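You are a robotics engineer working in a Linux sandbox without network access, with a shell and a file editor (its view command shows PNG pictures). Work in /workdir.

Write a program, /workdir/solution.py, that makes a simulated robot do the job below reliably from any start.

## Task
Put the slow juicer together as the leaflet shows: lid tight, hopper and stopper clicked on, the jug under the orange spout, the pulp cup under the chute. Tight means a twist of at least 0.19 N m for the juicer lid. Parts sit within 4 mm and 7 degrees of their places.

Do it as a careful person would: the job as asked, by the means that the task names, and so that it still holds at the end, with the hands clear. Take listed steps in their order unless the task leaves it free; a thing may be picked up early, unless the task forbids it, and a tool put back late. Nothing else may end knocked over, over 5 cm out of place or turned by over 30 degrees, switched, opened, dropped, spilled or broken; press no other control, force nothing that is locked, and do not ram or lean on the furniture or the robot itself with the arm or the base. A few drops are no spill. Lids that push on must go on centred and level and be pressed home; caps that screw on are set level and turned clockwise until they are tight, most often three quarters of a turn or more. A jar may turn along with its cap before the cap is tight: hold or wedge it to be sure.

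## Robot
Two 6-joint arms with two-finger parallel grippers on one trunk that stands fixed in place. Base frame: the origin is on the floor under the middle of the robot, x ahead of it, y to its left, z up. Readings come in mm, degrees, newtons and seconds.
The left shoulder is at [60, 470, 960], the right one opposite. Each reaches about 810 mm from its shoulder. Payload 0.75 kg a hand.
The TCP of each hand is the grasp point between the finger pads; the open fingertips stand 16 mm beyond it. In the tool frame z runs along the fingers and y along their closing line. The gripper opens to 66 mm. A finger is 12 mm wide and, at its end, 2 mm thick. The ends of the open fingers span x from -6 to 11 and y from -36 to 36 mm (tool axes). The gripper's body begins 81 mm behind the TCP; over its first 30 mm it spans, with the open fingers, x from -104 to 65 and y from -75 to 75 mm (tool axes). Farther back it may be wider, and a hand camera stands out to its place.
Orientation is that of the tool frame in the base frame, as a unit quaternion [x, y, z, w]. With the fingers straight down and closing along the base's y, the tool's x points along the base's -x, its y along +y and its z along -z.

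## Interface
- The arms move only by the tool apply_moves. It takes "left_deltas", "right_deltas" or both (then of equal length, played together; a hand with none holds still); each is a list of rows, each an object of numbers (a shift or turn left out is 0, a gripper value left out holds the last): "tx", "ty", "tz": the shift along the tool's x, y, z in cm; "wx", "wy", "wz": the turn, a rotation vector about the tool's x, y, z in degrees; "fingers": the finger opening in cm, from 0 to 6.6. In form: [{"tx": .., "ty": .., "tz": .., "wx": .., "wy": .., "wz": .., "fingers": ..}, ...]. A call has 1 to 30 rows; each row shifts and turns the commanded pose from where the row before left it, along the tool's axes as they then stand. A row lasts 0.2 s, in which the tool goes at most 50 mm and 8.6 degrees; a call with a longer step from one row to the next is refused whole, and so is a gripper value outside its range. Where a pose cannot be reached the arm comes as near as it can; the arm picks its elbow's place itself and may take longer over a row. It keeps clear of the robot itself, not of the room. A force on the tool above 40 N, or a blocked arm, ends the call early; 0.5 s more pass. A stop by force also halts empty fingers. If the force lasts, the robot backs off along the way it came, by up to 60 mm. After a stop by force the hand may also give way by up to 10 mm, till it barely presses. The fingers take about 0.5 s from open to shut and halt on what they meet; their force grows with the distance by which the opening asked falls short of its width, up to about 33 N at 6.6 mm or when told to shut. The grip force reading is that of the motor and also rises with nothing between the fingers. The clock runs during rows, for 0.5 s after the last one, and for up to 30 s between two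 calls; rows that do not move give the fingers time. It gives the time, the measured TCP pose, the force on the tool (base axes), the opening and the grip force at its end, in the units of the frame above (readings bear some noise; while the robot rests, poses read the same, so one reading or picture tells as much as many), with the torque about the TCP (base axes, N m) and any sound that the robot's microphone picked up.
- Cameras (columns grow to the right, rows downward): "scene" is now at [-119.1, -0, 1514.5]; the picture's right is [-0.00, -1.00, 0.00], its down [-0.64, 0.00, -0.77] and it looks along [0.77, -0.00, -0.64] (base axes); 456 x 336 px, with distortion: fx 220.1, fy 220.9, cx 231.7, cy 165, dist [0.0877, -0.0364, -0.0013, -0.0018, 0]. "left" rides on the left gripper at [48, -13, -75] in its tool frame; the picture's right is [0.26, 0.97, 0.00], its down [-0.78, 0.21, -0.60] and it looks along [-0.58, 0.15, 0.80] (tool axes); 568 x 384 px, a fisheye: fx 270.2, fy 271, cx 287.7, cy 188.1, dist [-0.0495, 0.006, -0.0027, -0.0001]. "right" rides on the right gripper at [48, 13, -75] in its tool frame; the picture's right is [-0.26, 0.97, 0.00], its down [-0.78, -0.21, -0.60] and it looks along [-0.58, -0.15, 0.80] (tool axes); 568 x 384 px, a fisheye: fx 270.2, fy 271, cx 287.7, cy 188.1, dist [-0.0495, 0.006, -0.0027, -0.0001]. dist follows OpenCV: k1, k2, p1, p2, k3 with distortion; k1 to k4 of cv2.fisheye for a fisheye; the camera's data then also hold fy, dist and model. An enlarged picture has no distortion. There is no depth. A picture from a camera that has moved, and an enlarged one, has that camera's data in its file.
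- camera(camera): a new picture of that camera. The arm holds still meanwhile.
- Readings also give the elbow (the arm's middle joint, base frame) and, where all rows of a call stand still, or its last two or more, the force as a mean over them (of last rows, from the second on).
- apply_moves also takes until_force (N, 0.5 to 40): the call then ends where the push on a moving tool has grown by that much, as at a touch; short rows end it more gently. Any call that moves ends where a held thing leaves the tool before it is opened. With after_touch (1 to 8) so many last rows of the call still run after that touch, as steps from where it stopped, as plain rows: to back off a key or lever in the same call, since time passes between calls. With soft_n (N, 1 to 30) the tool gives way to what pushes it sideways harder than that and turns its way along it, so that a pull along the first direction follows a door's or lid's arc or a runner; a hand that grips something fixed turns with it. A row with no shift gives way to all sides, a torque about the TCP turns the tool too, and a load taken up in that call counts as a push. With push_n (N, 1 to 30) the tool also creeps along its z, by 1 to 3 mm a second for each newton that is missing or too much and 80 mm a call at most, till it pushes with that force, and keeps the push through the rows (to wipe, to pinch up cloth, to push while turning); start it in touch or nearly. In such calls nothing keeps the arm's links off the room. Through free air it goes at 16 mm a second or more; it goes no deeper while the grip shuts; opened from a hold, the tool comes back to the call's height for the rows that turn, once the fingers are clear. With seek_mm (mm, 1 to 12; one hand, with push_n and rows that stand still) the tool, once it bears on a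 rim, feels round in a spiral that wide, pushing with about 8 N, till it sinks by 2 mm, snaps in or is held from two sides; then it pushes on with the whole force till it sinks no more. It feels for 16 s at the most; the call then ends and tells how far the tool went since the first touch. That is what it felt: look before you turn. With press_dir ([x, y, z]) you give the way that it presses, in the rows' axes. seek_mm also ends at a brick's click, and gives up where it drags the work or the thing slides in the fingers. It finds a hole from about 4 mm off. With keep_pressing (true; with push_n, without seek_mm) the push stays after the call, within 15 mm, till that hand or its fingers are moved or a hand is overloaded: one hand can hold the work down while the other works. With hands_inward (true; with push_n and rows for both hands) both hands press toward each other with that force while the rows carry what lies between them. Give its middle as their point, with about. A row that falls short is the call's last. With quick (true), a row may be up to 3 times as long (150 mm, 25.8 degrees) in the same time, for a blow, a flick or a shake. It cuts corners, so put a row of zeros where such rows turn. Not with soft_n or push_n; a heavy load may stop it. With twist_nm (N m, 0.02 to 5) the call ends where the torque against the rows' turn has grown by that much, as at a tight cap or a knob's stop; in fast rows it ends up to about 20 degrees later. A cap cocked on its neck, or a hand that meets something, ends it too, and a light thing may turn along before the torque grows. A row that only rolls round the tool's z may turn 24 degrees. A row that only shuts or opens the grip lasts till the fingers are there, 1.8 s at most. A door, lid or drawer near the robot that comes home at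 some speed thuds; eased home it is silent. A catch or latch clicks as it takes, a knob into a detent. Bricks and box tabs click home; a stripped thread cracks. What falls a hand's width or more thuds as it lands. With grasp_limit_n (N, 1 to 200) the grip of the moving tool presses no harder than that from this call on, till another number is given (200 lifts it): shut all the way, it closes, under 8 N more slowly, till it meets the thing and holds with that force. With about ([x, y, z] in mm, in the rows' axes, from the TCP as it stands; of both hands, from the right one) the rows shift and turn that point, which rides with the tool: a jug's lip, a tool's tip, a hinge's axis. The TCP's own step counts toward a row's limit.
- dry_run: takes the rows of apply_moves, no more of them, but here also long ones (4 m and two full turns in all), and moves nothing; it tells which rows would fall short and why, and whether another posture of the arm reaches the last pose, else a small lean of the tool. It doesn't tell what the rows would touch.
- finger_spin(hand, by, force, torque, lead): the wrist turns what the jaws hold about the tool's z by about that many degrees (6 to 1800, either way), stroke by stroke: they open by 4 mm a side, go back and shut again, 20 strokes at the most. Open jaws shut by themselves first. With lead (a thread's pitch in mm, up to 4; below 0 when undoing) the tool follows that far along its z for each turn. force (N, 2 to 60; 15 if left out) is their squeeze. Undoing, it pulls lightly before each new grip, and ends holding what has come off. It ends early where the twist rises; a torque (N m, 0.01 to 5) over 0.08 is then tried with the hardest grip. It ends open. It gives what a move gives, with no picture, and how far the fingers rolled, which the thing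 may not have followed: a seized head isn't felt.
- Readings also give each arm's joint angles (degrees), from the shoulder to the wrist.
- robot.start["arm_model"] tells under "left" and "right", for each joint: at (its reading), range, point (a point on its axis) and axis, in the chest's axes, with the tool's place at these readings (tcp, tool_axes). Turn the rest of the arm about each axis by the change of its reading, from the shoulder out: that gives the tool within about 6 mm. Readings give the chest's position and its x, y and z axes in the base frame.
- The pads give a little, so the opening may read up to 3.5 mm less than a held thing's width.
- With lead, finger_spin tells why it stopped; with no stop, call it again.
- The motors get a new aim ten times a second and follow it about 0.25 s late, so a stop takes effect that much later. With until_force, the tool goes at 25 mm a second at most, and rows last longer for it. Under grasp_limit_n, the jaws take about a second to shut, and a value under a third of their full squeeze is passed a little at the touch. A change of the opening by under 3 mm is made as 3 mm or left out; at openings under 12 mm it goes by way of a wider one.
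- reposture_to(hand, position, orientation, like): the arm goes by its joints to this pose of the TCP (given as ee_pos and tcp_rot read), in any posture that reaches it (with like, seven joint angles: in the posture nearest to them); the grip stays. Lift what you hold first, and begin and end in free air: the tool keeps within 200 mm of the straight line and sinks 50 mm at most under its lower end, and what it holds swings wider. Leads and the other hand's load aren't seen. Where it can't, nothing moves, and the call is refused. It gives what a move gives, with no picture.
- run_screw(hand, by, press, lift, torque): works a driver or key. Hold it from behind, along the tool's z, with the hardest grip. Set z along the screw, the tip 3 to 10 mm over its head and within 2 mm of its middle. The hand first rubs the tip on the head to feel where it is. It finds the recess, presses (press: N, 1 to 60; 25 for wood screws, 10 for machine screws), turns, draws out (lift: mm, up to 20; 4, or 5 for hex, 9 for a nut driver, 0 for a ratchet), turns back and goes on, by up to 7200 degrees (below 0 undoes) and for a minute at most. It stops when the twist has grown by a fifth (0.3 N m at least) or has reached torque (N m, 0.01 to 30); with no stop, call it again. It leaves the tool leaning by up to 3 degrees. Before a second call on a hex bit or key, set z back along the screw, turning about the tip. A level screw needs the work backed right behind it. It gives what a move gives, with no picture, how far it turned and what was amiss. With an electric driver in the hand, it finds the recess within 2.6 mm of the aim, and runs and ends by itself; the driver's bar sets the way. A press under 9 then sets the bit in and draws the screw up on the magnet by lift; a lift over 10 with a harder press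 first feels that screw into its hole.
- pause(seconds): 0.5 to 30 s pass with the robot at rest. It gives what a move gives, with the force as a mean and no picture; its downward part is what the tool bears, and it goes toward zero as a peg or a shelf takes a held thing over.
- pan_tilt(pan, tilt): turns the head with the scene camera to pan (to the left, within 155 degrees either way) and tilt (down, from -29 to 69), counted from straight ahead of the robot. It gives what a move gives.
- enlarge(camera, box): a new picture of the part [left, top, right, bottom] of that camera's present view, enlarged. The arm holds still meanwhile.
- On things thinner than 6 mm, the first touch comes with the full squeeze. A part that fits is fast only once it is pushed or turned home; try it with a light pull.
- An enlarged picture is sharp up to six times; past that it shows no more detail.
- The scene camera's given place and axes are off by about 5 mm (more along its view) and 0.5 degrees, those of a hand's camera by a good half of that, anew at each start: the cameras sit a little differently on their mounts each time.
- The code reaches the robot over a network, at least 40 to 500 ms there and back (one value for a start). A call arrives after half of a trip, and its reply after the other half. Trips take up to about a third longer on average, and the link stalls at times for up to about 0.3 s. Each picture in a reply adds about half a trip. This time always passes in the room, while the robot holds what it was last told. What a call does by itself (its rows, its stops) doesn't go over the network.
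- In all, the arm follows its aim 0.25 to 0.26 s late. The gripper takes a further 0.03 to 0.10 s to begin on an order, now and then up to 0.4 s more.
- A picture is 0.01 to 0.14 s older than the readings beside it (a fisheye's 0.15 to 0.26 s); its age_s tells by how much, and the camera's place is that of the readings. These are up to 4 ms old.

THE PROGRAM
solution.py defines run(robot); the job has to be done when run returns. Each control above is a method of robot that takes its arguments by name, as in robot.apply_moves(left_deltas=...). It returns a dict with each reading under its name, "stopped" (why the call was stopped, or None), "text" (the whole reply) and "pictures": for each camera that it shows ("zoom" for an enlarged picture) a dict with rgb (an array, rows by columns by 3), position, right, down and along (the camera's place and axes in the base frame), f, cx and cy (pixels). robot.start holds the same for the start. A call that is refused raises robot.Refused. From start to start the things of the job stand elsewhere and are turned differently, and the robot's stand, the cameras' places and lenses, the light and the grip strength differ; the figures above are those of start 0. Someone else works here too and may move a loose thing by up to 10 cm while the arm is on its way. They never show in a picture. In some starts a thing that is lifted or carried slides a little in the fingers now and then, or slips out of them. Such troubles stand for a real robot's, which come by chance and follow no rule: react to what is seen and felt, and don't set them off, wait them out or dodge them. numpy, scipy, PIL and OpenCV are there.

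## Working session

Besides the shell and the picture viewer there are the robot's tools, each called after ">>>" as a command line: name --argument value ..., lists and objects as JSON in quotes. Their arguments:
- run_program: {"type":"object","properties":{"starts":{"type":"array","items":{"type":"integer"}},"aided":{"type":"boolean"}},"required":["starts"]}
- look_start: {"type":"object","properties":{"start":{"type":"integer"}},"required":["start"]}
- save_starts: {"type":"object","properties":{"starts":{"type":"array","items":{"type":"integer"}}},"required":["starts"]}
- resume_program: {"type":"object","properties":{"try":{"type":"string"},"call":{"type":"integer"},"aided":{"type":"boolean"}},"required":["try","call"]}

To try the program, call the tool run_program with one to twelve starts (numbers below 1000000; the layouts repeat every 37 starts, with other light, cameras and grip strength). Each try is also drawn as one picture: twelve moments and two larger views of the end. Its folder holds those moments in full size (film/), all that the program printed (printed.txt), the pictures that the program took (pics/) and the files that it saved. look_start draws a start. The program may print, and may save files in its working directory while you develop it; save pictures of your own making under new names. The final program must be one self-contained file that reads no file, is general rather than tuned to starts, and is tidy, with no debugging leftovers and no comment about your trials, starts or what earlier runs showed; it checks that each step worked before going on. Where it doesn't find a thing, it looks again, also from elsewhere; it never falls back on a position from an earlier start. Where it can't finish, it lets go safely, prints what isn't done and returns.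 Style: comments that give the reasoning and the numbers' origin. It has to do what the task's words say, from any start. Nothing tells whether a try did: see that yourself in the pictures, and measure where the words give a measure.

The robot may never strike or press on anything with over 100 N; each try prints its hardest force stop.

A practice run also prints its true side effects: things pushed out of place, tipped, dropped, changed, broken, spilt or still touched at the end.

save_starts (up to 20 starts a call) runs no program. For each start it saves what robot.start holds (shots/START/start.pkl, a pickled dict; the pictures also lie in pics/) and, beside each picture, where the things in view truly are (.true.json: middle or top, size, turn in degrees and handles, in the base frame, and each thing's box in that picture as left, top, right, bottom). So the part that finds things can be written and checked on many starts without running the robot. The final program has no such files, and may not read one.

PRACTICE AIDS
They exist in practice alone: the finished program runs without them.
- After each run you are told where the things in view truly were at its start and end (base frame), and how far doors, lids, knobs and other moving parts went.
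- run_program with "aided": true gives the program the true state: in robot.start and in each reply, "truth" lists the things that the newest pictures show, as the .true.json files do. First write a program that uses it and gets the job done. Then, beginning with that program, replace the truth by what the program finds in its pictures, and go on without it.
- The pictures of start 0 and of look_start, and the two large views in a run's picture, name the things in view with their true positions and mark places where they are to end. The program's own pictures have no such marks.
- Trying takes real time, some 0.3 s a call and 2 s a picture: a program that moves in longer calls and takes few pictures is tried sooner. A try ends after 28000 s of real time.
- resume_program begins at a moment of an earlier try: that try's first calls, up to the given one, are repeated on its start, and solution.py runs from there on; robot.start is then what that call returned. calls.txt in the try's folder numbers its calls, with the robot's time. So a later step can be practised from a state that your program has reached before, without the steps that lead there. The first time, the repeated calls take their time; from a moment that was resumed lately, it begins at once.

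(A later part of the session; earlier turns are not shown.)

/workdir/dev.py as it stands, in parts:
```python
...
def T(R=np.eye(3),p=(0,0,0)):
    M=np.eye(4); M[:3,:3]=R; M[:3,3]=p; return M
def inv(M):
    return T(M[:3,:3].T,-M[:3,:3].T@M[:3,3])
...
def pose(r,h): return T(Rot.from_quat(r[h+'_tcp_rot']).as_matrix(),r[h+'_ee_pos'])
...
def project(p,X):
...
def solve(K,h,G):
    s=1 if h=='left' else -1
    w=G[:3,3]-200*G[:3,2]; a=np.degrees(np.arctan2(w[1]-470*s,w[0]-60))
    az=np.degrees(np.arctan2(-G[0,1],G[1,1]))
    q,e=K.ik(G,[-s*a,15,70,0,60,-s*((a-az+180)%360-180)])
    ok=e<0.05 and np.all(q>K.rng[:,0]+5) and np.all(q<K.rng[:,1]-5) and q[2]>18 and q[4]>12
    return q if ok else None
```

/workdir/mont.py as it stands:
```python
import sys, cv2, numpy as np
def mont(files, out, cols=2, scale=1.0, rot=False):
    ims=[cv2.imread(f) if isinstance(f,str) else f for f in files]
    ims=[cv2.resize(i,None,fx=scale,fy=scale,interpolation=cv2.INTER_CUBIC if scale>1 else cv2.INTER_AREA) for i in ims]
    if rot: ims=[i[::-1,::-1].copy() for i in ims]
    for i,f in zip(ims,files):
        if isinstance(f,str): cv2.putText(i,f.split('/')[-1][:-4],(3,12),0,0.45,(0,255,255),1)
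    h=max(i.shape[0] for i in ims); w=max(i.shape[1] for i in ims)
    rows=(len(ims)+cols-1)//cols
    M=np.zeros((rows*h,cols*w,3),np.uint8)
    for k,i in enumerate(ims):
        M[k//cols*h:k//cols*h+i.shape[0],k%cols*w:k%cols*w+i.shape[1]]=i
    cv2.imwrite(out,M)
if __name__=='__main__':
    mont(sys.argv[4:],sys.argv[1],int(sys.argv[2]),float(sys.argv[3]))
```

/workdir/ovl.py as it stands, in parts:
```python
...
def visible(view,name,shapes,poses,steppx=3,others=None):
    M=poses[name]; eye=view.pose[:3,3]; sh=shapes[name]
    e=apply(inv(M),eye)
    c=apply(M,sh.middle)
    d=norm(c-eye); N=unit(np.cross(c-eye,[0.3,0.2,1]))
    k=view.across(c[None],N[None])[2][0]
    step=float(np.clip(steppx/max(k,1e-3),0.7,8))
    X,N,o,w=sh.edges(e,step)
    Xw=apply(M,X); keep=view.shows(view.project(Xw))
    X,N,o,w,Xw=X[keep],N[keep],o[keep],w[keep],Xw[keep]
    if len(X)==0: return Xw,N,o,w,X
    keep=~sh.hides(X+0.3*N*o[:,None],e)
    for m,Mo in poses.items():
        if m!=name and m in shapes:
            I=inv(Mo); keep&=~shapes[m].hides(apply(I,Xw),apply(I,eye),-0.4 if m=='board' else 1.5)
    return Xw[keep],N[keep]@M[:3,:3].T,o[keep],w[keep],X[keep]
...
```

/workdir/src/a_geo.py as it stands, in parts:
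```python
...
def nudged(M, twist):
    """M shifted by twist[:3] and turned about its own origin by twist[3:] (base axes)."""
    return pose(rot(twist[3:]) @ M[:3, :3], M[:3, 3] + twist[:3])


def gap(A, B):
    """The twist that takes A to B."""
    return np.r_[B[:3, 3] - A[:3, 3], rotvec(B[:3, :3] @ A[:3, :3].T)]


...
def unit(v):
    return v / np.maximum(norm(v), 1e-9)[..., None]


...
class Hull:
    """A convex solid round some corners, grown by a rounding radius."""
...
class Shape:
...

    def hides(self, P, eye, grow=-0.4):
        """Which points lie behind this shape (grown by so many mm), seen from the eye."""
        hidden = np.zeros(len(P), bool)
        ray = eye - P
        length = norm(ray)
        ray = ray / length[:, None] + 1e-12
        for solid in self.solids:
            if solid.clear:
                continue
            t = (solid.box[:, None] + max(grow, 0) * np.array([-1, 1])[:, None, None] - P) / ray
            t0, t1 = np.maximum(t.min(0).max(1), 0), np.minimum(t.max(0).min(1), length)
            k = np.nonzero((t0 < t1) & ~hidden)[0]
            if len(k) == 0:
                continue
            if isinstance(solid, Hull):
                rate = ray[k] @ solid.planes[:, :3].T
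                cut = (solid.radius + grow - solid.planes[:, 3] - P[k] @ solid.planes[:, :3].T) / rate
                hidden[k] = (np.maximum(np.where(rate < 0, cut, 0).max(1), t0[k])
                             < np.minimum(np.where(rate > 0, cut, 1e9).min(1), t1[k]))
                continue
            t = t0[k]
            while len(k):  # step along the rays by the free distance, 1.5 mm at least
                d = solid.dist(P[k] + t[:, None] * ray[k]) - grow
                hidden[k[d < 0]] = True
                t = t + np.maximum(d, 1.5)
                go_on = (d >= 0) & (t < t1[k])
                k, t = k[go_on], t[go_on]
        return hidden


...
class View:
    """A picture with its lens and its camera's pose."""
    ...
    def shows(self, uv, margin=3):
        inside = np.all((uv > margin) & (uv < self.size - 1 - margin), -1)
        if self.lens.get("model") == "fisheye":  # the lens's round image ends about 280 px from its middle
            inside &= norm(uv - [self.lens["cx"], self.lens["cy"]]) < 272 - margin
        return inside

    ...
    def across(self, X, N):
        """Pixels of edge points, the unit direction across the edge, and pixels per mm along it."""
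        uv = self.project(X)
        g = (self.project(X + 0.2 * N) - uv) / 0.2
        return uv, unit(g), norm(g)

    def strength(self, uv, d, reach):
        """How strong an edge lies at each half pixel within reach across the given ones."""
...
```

View /workdir/tmp/a.png

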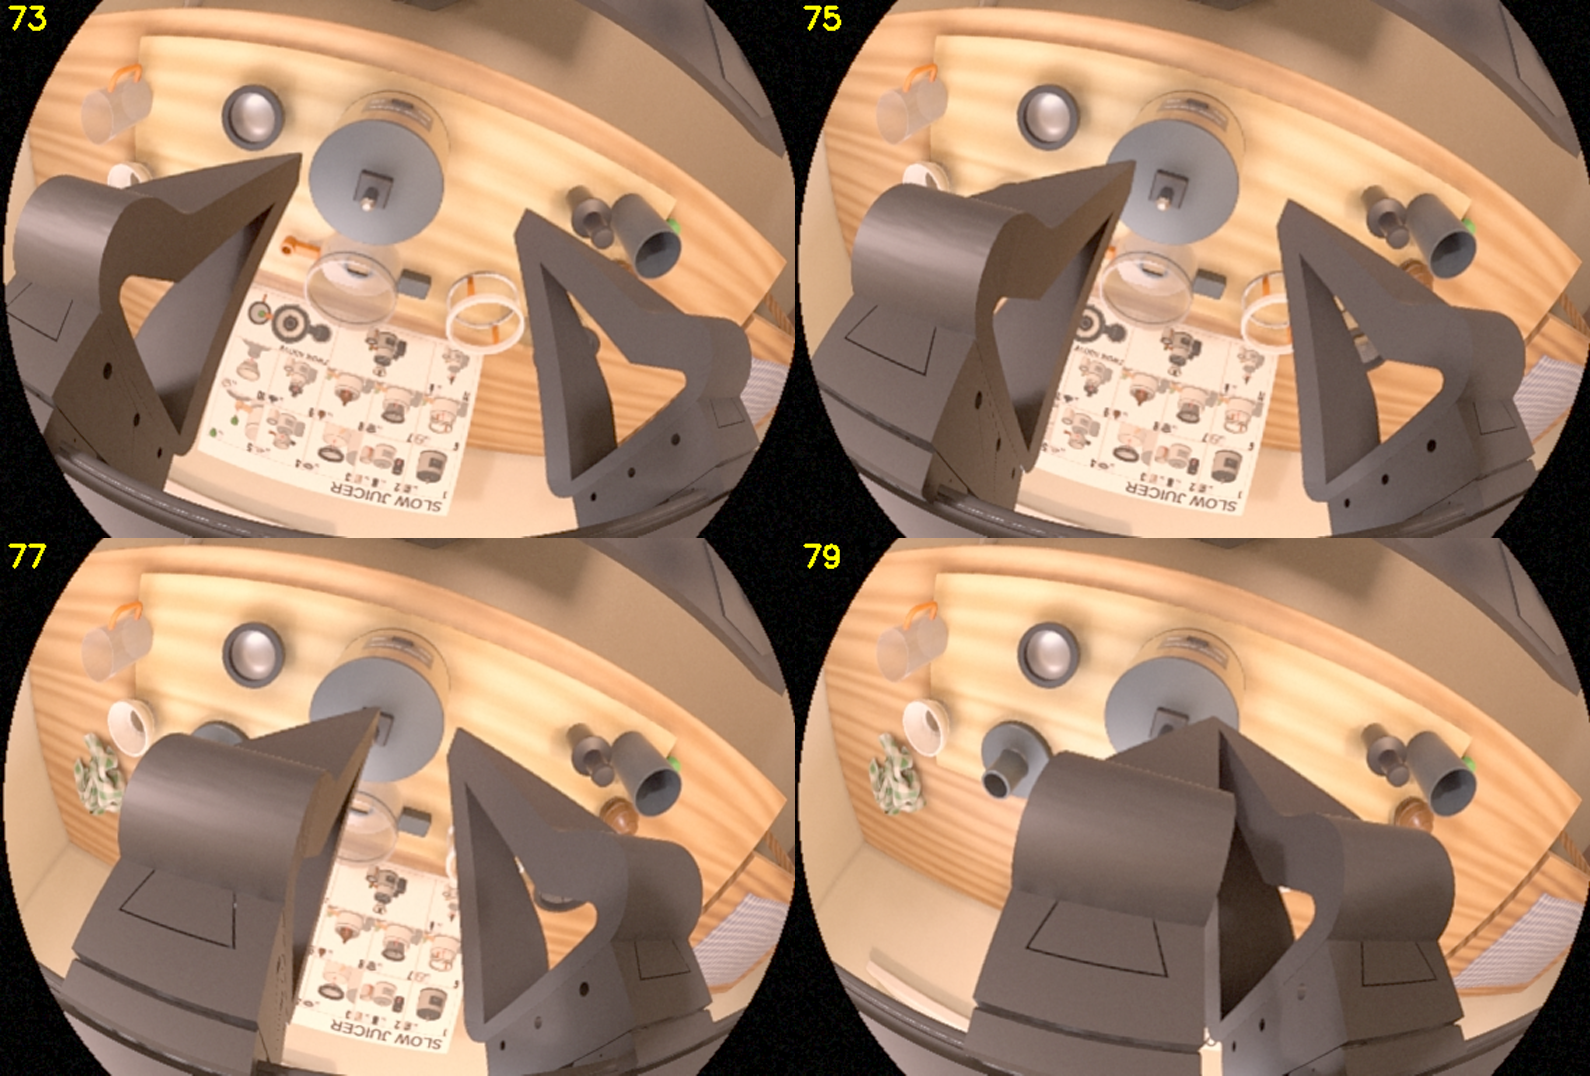

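View /workdir/tmp/b.png

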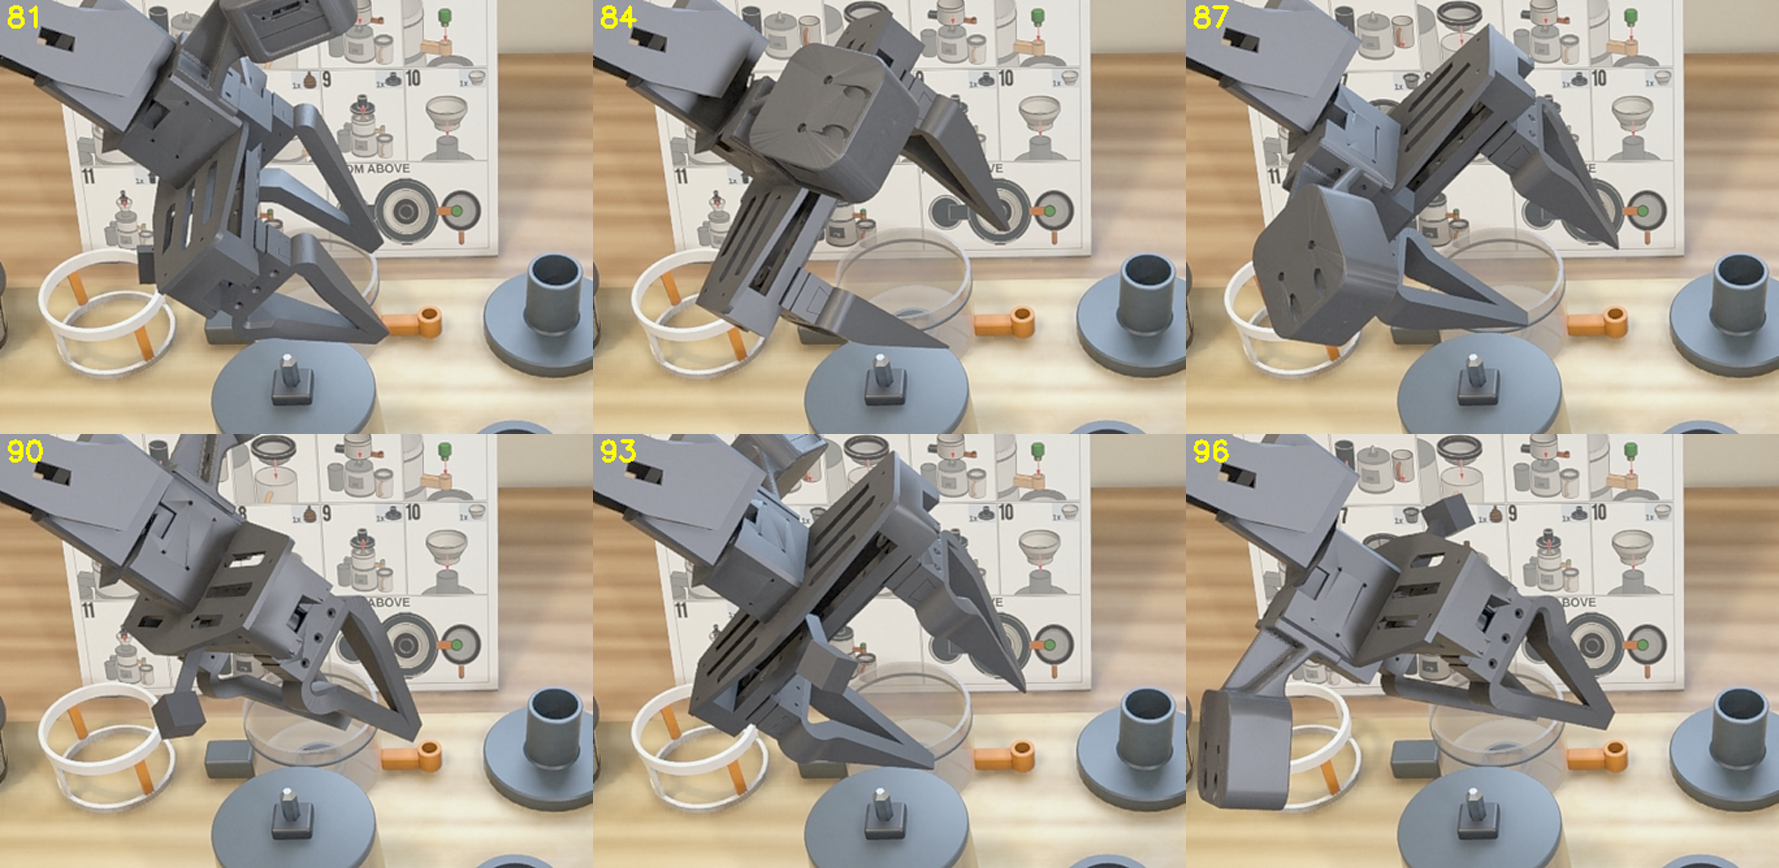

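```bash
cd /workdir; python3 - <<'EOF'
import pickle, numpy as np, cv2
from src.a_geo import *
import dev
from mont import mont
np.set_printoptions(precision=1,suppress=True,linewidth=200)
D=pickle.load(open('runs/007_start1/log.pkl','rb')); L=D['log']; S=D['start']
Mnt=pose(Rotation.from_matrix(np.array([[.26,.97,0],[-.78,.21,-.6],[-.58,.15,.8]]).T).as_matrix(),[48,-13,-75])
ims=[]
for i,sgn in ((73,1),(73,-1)):
    v=View(L[i]['pic']); v.pose=inv(dev.pose(L[i]['r'],'left'))@v.pose
    print(v.pose[:3,3],L[i]['r']['left_finger_gap'])
    z,x=np.meshgrid(np.arange(-90,25,0.125),np.arange(-40,45,0.125))
    P=np.stack([x,0*x+33*sgn,z],-1); uv=v.project(P.reshape(-1,3)).reshape(*x.shape,2)
    im=cv2.remap((255*(L[i]['pic']['rgb'][:,:,::-1]/255.)**0.6).astype(np.uint8),uv.astype(np.float32),None,cv2.INTER_CUBIC)
    for a in range(-80,25,10): cv2.line(im,((a+90)*8,0),((a+90)*8,999),(0,255,0),1); cv2.putText(im,str(a),((a+90)*8,12),0,0.45,(255,0,0),1)
    for a in range(-30,45,10): cv2.line(im,(0,(a+40)*8),(999,(a+40)*8),(0,255,0),1); cv2.putText(im,str(a),(0,(a+40)*8),0,0.45,(255,0,0),1)
    ims.append(im)
mont(ims,'tmp/a.png',2,0.9)
# triangulate clicked corners of the -y finger (montage px / 1.4)
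def tri(obs):
    A=[];b=[]
    for i,g,(u,w) in obs:
        p=L[i]['pic']; v=View(p); C=inv(dev.pose(L[i]['r'],'left'))@v.pose
        K=np.array([[p['f'],0,p['cx']],[0,p['fy'],p['cy']],[0,0,1]])
        n=cv2.fisheye.undistortPoints(np.array([[[u/1.4,w/1.4]]],float),K,np.array(p['dist'],float))[0,0]
        d=C[:3,:3]@unit(np.r_[n,1]); o=C[:3,3]+[0,g/2,0]
        Q=np.eye(3)-np.outer(d,d); A.append(Q); b.append(Q@o)
    X=np.linalg.lstsq(np.vstack(A),np.concatenate(b),rcond=None); return X[0],X[1]
print('tip',tri([(73,66,(301,153)),(75,44,(1135-795,160)),(77,22,(381,706-538)),(79,0,(1219-795,716-538))]))
print('bump outer top',tri([(73,66,(50,175)),(75,44,(905-795,184)),(77,22,(170,733-538)),(79,0,(1055-795,752-538))]))
print('bump outer base',tri([(73,66,(15,268)),(75,44,(856-795,280)),(77,22,(122,835-538)),(79,0,(1013-795,875-538))]))
print('bump inner base',tri([(73,66,(100,316)),(75,44,(978-795,337)),(77,22,(291,896-538)),(79,0,(1207-795,926-538))]))
print('block outer',tri([(77,22,(73,950-538)),(79,0,(973-795,1003-538)),(75,44,(808-795,375))]))
EOF
```

```text
[ 47.3 -12.7 -74.1] 66.0
[ 47.3 -12.7 -74.1] 66.0
tip (array([ 9.9,  2.8, 16.7]), array([0.4]))
bump outer top (array([ 27. , -21.6, -42.8]), array([1.7]))
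bump outer base (array([ 20.1, -22.9, -53.3]), array([1.6]))
bump inner base (array([ 19.4,  -4.3, -54.2]), array([1.]))
block outer (array([ 18.5, -22.9, -66. ]), array([0.4]))
```

View /workdir/tmp/a.png

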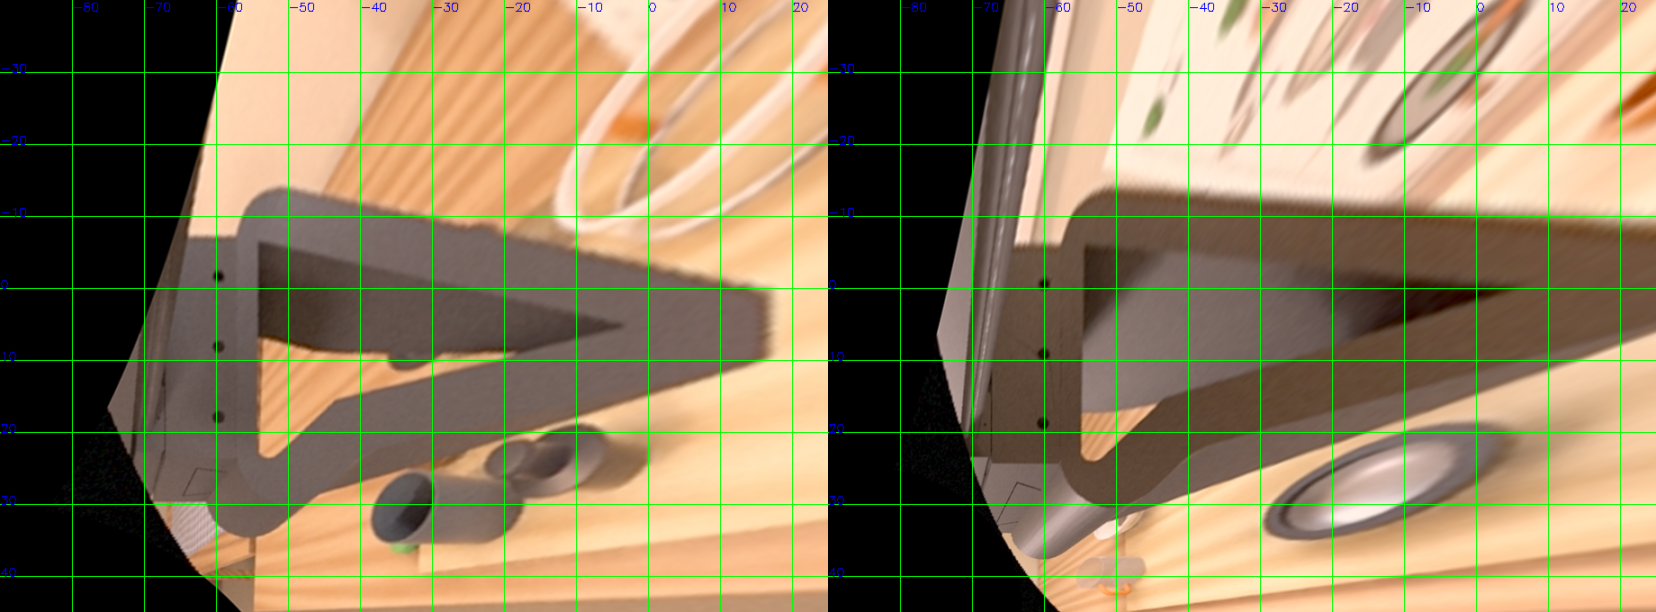

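```bash
cd /workdir; cat >> src/a_geo.py <<'EOF'

    def match(self, X, N, reach):
        """For each edge point of a model: how many mm along N the picture has that edge, and how surely."""
        uv, d, scale = self.across(X, N)
        s, power, _ = self.strength(uv, d, reach)
        peak = (power[:, 1:-1] >= power[:, :-2]) & (power[:, 1:-1] > power[:, 2:])
        merit = np.where(peak, power[:, 1:-1] / (power[:, 1:-1] + 0.08), 0) * np.exp(-(s[1:-1] / reach) ** 2)
        row, k = np.arange(len(X)), merit.argmax(1) + 1
        a, b, c = power[row, k - 1], power[row, k], power[row, k + 1]
        px = s[k] + 0.25 * (a - c) / np.minimum(a - 2 * b + c, -1e-6)
        sure = np.where(merit.max(1) > 0, b ** 2 / (b ** 2 + 0.035 ** 2), 0)
        return np.clip(px, -reach, reach) / scale, scale, sure

    def edge_maps(self, slack):
        """Per direction (8 over half a turn): how near each pixel is to an edge, less the clutter around it."""
        gx, gy = (cv2.Sobel(self.tones, cv2.CV_32F, *o, scale=1 / 8) for o in ((1, 0), (0, 1)))
        xx, xy, yy = (gx * gx).sum(2), (gx * gy).sum(2), (gy * gy).sum(2)
        maps = []
        for a in np.arange(8) * np.pi / 8:
            c, s = np.float32(np.cos(a)), np.float32(np.sin(a))
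            on = np.maximum(c * c * xx + 2 * c * s * xy + s * s * yy, 0)
            power = np.maximum(np.sqrt(on) - 2 * np.sqrt(np.maximum(xx + yy - on, 0)), 0) ** 2
            power = cv2.dilate(power / (power + 0.04 ** 2), np.ones((2 * (slack // 2) + 1,) * 2))
            maps.append(cv2.GaussianBlur(power, (0, 0), 0.6 * slack) - 0.7 * cv2.blur(power, (8 * slack + 9,) * 2))
        return np.array(maps)

    def agreement(self, maps, uv, d):
        """Mean of the edge maps at pixels uv (..., n, 2), whose edges face the directions d (n, 2)."""
        bins = np.round(np.arctan2(d[..., 1], d[..., 0]) * 8 / np.pi).astype(int) % 8
        u, v = (np.clip(uv[..., k] + 0.5, 0, self.size[k] - 1).astype(int) for k in (0, 1))
        return maps[bins, v, u].mean(-1)
EOF
cat > fitfinger.py <<'EOF'
import pickle, numpy as np, cv2
from src.a_geo import *
import dev
from mont import mont
np.set_printoptions(precision=2,suppress=True,linewidth=200)
obs=[]; cams=[]
def add(pic,r,h,g,cid):
    v=View(pic); v.pose=inv(dev.pose(r,h))@v.pose; obs.append([v,g,cid])
for run in ('007_start1','007_start0'):
    D=pickle.load(open(f'runs/{run}/log.pkl','rb'))
    for h in ('left','right'):
        ls=[l for l in D['log'] if l['tag']=='fing' and l['cam']==h]
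        for l in ls: add(l['pic'],l['r'],h,l['r'][h+'_finger_gap'],len(cams))
        print([l['r'][h+'_finger_gap'] for l in ls])
        cams.append((run,h))
    del D
for s in range(2,20):
    S=pickle.load(open(f'shots/{s}/start.pkl','rb'))
    for h in ('left','right'):
        add(S['pictures'][h],S,h,S[h+'_finger_gap'],len(cams)); cams.append((s,h))
NOM={'left':pose(Rotation.from_matrix(np.array([[.26,.97,0],[-.78,.21,-.6],[-.58,.15,.8]]).T).as_matrix(),[48,-13,-75]),
     'right':pose(Rotation.from_matrix(np.array([[-.26,.97,0],[-.78,-.21,-.6],[-.58,-.15,.8]]).T).as_matrix(),[48,13,-75])}
for h in NOM:
    G=np.array([gap(NOM[h],o[0].pose) for o in obs if cams[o[2]][1]==h and cams[o[2]][0] not in('007_start1','007_start0')]); print(h,G.mean(0),G.std(0))
    m=nudged(NOM[h],G.mean(0))
    for o in obs:
        if cams[o[2]][1]==h: o[0].pose=m.copy()
    print(m)
# tip x0,x1,z,y_in,thick ; base(z=-38) x0,x1,y_in,y_out0,y_out1
th=np.array([-2.,8,16,0,2,-13,20,3,17,17]); dc=np.zeros((len(cams),6))
def lines(th,g,s):
    x0,x1,zt,yi,t,b0,b1,bi,o0,o1=th
    c=np.array([[x0,yi,zt],[x1,yi,zt],[x0,yi+t,zt],[x1,yi+t,zt],[b0,bi,-38],[b1,bi,-38],[b0,o0,-38],[b1,o1,-38]])
    c[:,1]=(c[:,1]+g/2)*s; return c
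E=[(0,4),(1,5),(2,6),(3,7),(0,1),(2,3),(1,3),(0,2)]
def pts(v,th,g):
    out=[]; eye=v.pose[:3,3]
    for s in (1,-1):
        c=lines(th,g,s); mid=c.mean(0); other=Hull(lines(th,g,-s))
        for k,(a,b) in enumerate(E):
            n=unit(np.cross(c[b]-c[a],eye-c[a])); n*=np.sign(n@(c[a]-mid))
            rest=np.delete(c,[a,b],0)[:, :]
            if ((rest-c[a])@n).max()>0.3: continue
            for f in np.linspace(0.06,0.94,24 if k<4 else 6 if k<6 else 1) if k<6 else [0.5]:
                X=c[a]+(c[b]-c[a])*f
                if X[2]<-25 and k in(1,3): continue
                if g<30 and k in (0,2): continue
                out.append((s,a,b,f,*X,*n))
    return np.array(out)
for it,reach in enumerate([14,14,10,10,8,6,4,3,2,2,2]):
    n=len(th)+6*len(cams); H=np.zeros((n,n)); b=np.zeros(n); tot=[]
    for v,g,cid in obs:
        base=v.pose.copy(); v.pose=nudged(base,dc[cid]); o=pts(v,th,g); X,N=o[:,4:7],o[:,7:10]
        k=v.shows(v.project(X)); o,X,N=o[k],X[k],N[k]
        if len(X):
            e,sc,sure=v.match(X,N,reach); w=sure/(1+(e*sc/(reach*0.35))**2)**2/0.3**2/4
            J=np.zeros((len(X),n))
            for j in range(len(th)):
                t2=th.copy(); t2[j]+=1
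                dd={s:lines(t2,g,s)-lines(th,g,s) for s in (1,-1)}
                J[:,j]=[(dd[int(r[0])][int(r[1])]*(1-r[3])+dd[int(r[0])][int(r[2])]*r[3])@nn for r,nn in zip(o,N)]
            j=len(th)+6*cid; J[:,j:j+3]=-N; J[:,j+3:j+6]=-np.cross(X-v.pose[:3,3],N)*np.pi/180
            H+=J.T@(J*w[:,None]); b+=J.T@(w*e); tot.append(np.median(np.abs(e)))
        v.pose=base
    pr=np.r_[np.full(len(th),1/3**2 if it>1 else 30),np.tile([1/2.**2]*3+[1/0.3**2]*3,len(cams))]
    d=np.linalg.solve(H+np.diag(pr),b-pr*np.r_[np.zeros(len(th)),dc.ravel()])
    th+=d[:len(th)]; dc+=d[len(th):].reshape(-1,6); print(it,np.median(tot).round(3),th)
print(dc.mean(0),dc.std(0)); print(dc[:4]); print(np.abs(dc).max(0))
ims=[]
for v,g,cid in [obs[i] for i in (0,1,6,33)]:
    v.pose=nudged(v.pose,dc[cid]); o=pts(v,th,g); im=np.ascontiguousarray(v.lens['rgb'][:,:,::-1])
    for u in v.project(o[:,4:7]): cv2.circle(im,(int(u[0]+.5),int(u[1]+.5)),1,(0,255,0),-1)
    ims.append(im)
mont(ims,'tmp/a.png',2)
EOF
python3 fitfinger.py
```

```text
[66.0, 66.0, 44.0, 44.0, 22.0, 22.0, 0.0, 0.0]
[66.0, 66.0, 44.0, 44.0, 22.0, 22.0, 0.0, 0.0]
[66.0, 66.0, 44.0, 44.0, 22.0, 22.0, 0.0, 0.0]
[66.0, 66.0, 44.0, 44.0, 22.0, 22.0, 0.0, 0.0]
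left [ 0.36  0.06  0.8  -0.11  0.13  0.11] [0.54 0.69 0.16 0.07 0.06 0.04]
[[  0.26  -0.78  -0.58  48.36]
 [  0.97   0.21   0.15 -12.94]
 [  0.    -0.6    0.8  -74.2 ]
 [  0.     0.     0.     1.  ]]
right [ 0.22 -0.12 -0.47  0.15  0.11 -0.09] [0.34 0.44 0.25 0.05 0.07 0.05]
[[ -0.26  -0.78  -0.58  48.22]
 [  0.97  -0.21  -0.15  12.88]
 [  0.    -0.6    0.8  -75.47]
 [  0.     0.     0.     1.  ]]
0 1.109 [ -1.89   7.82  15.84   0.12   1.78 -13.22  20.34   2.59  17.    17.22]
1 0.456 [ -1.54   7.97  15.44   0.1    1.49 -14.07  20.73   2.45  17.    17.53]
2 0.216 [ -0.52   8.88  13.75  -0.26   1.26 -16.77  20.18   3.68  17.    20.44]
3 0.165 [ -0.34   9.12  13.38  -0.39   1.18 -17.58  19.87   4.03  17.    21.92]
4 0.139 [ -0.3    9.21  13.31  -0.41   1.19 -17.67  19.82   4.09  17.    22.33]
5 0.127 [ -0.28   9.25  13.3   -0.41   1.22 -17.73  19.81   4.12  17.    22.42]
6 0.105 [ -0.3    9.23  13.39  -0.4    1.24 -17.87  19.81   4.19  17.    22.46]
7 0.096 [ -0.35   9.19  13.56  -0.37   1.24 -18.04  19.84   4.26  17.    22.49]
8 0.092 [ -0.4    9.16  13.75  -0.35   1.26 -18.2   19.85   4.32  17.    22.58]
9 0.089 [ -0.46   9.12  13.87  -0.33   1.27 -18.32  19.84   4.37  17.    22.67]
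10 0.085 [ -0.51   9.07  14.    -0.3    1.28 -18.42  19.83   4.41  17.    22.72]
[ 0.   -0.1  -0.   -0.04  0.    0.03] [1.97 1.28 3.19 0.09 0.08 0.13]
[[-0.22 -2.01 -5.53 -0.02 -0.12 -0.02]
 [ 0.75 -1.22  3.86  0.09  0.12  0.07]
 [ 1.25 -0.44 -2.34  0.03  0.03 -0.19]
 [ 1.39 -1.25 -2.13  0.06 -0.06  0.04]]
[5.02 2.47 6.71 0.24 0.19 0.39]
```

View /workdir/tmp/a.png

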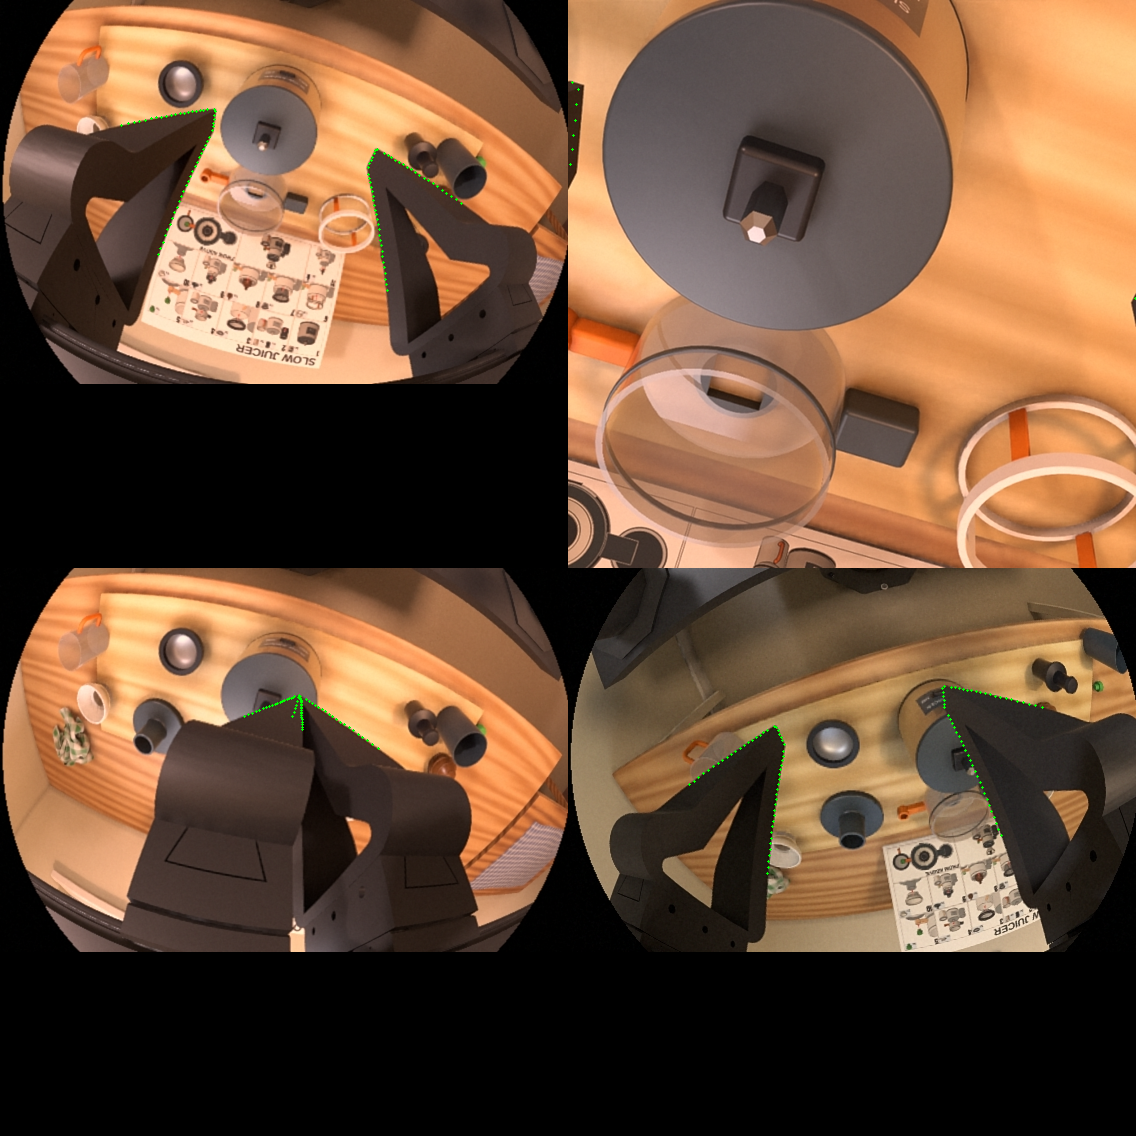

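```bash
cd /workdir; sed -i 's/\[14,14,10,10,8,6,4,3,2,2,2\]/[14,14,10,10,8,6,4,3]+[2]*25/; s/1\/3\*\*2 if it>1 else 30),/1\/3**2 if it>1 else 30)+1e4*(np.arange(len(th))==2),/' fitfinger.py; python3 fitfinger.py | tail -9
python3 - <<'EOF'
import re
s=open('/workdir/src/a_geo.py').read()
s=s.replace('''    def hides(self, P, eye, grow=-0.4):
        """Which points lie behind this shape (grown by so many mm), seen from the eye."""''','''    def hides(self, P, eye, grow=-0.4, which=None):
        """Which points lie behind this shape (grown by so many mm), seen from the eye.

        For the shape's own edges, `which` names the solid of each: a convex one cannot hide its own.
        """''')
s=s.replace('''        for solid in self.solids:
            if solid.clear:''','''        for index, solid in enumerate(self.solids):
            if solid.clear:''')
s=s.replace('''            k = np.nonzero((t0 < t1) & ~hidden)[0]
''','''            k = np.nonzero((t0 < t1) & ~hidden & ((which != index) | isinstance(solid, Lathe)))[0]
''')
open('/workdir/src/a_geo.py','w').write(s)
s=open('/workdir/ovl.py').read()
s=s.replace("keep=~sh.hides(X+0.3*N*o[:,None],e)","keep=~sh.hides(X+0.3*N*o[:,None],e,which=w)")
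open('/workdir/ovl.py','w').write(s)
EOF
```

```text
30 0.06 [ -1.22   8.42  15.98   0.09   1.53 -20.01  19.23   5.1   17.    25.23]
31 0.06 [ -1.22   8.42  15.98   0.09   1.53 -20.    19.24   5.1   17.    25.23]
32 0.06 [ -1.22   8.42  15.98   0.09   1.53 -20.    19.24   5.1   17.    25.22]
[-0.   -0.03  0.12 -0.05  0.    0.02] [1.95 1.43 2.59 0.09 0.07 0.11]
[[-0.19 -2.12 -4.99 -0.03 -0.11  0.09]
 [ 0.73 -1.27  4.68  0.04  0.14 -0.04]
 [ 1.22 -0.56 -1.78  0.05  0.08 -0.13]
 [ 1.48 -1.32 -1.54 -0.02 -0.07 -0.08]]
[5.19 3.15 6.03 0.24 0.2  0.37]
```

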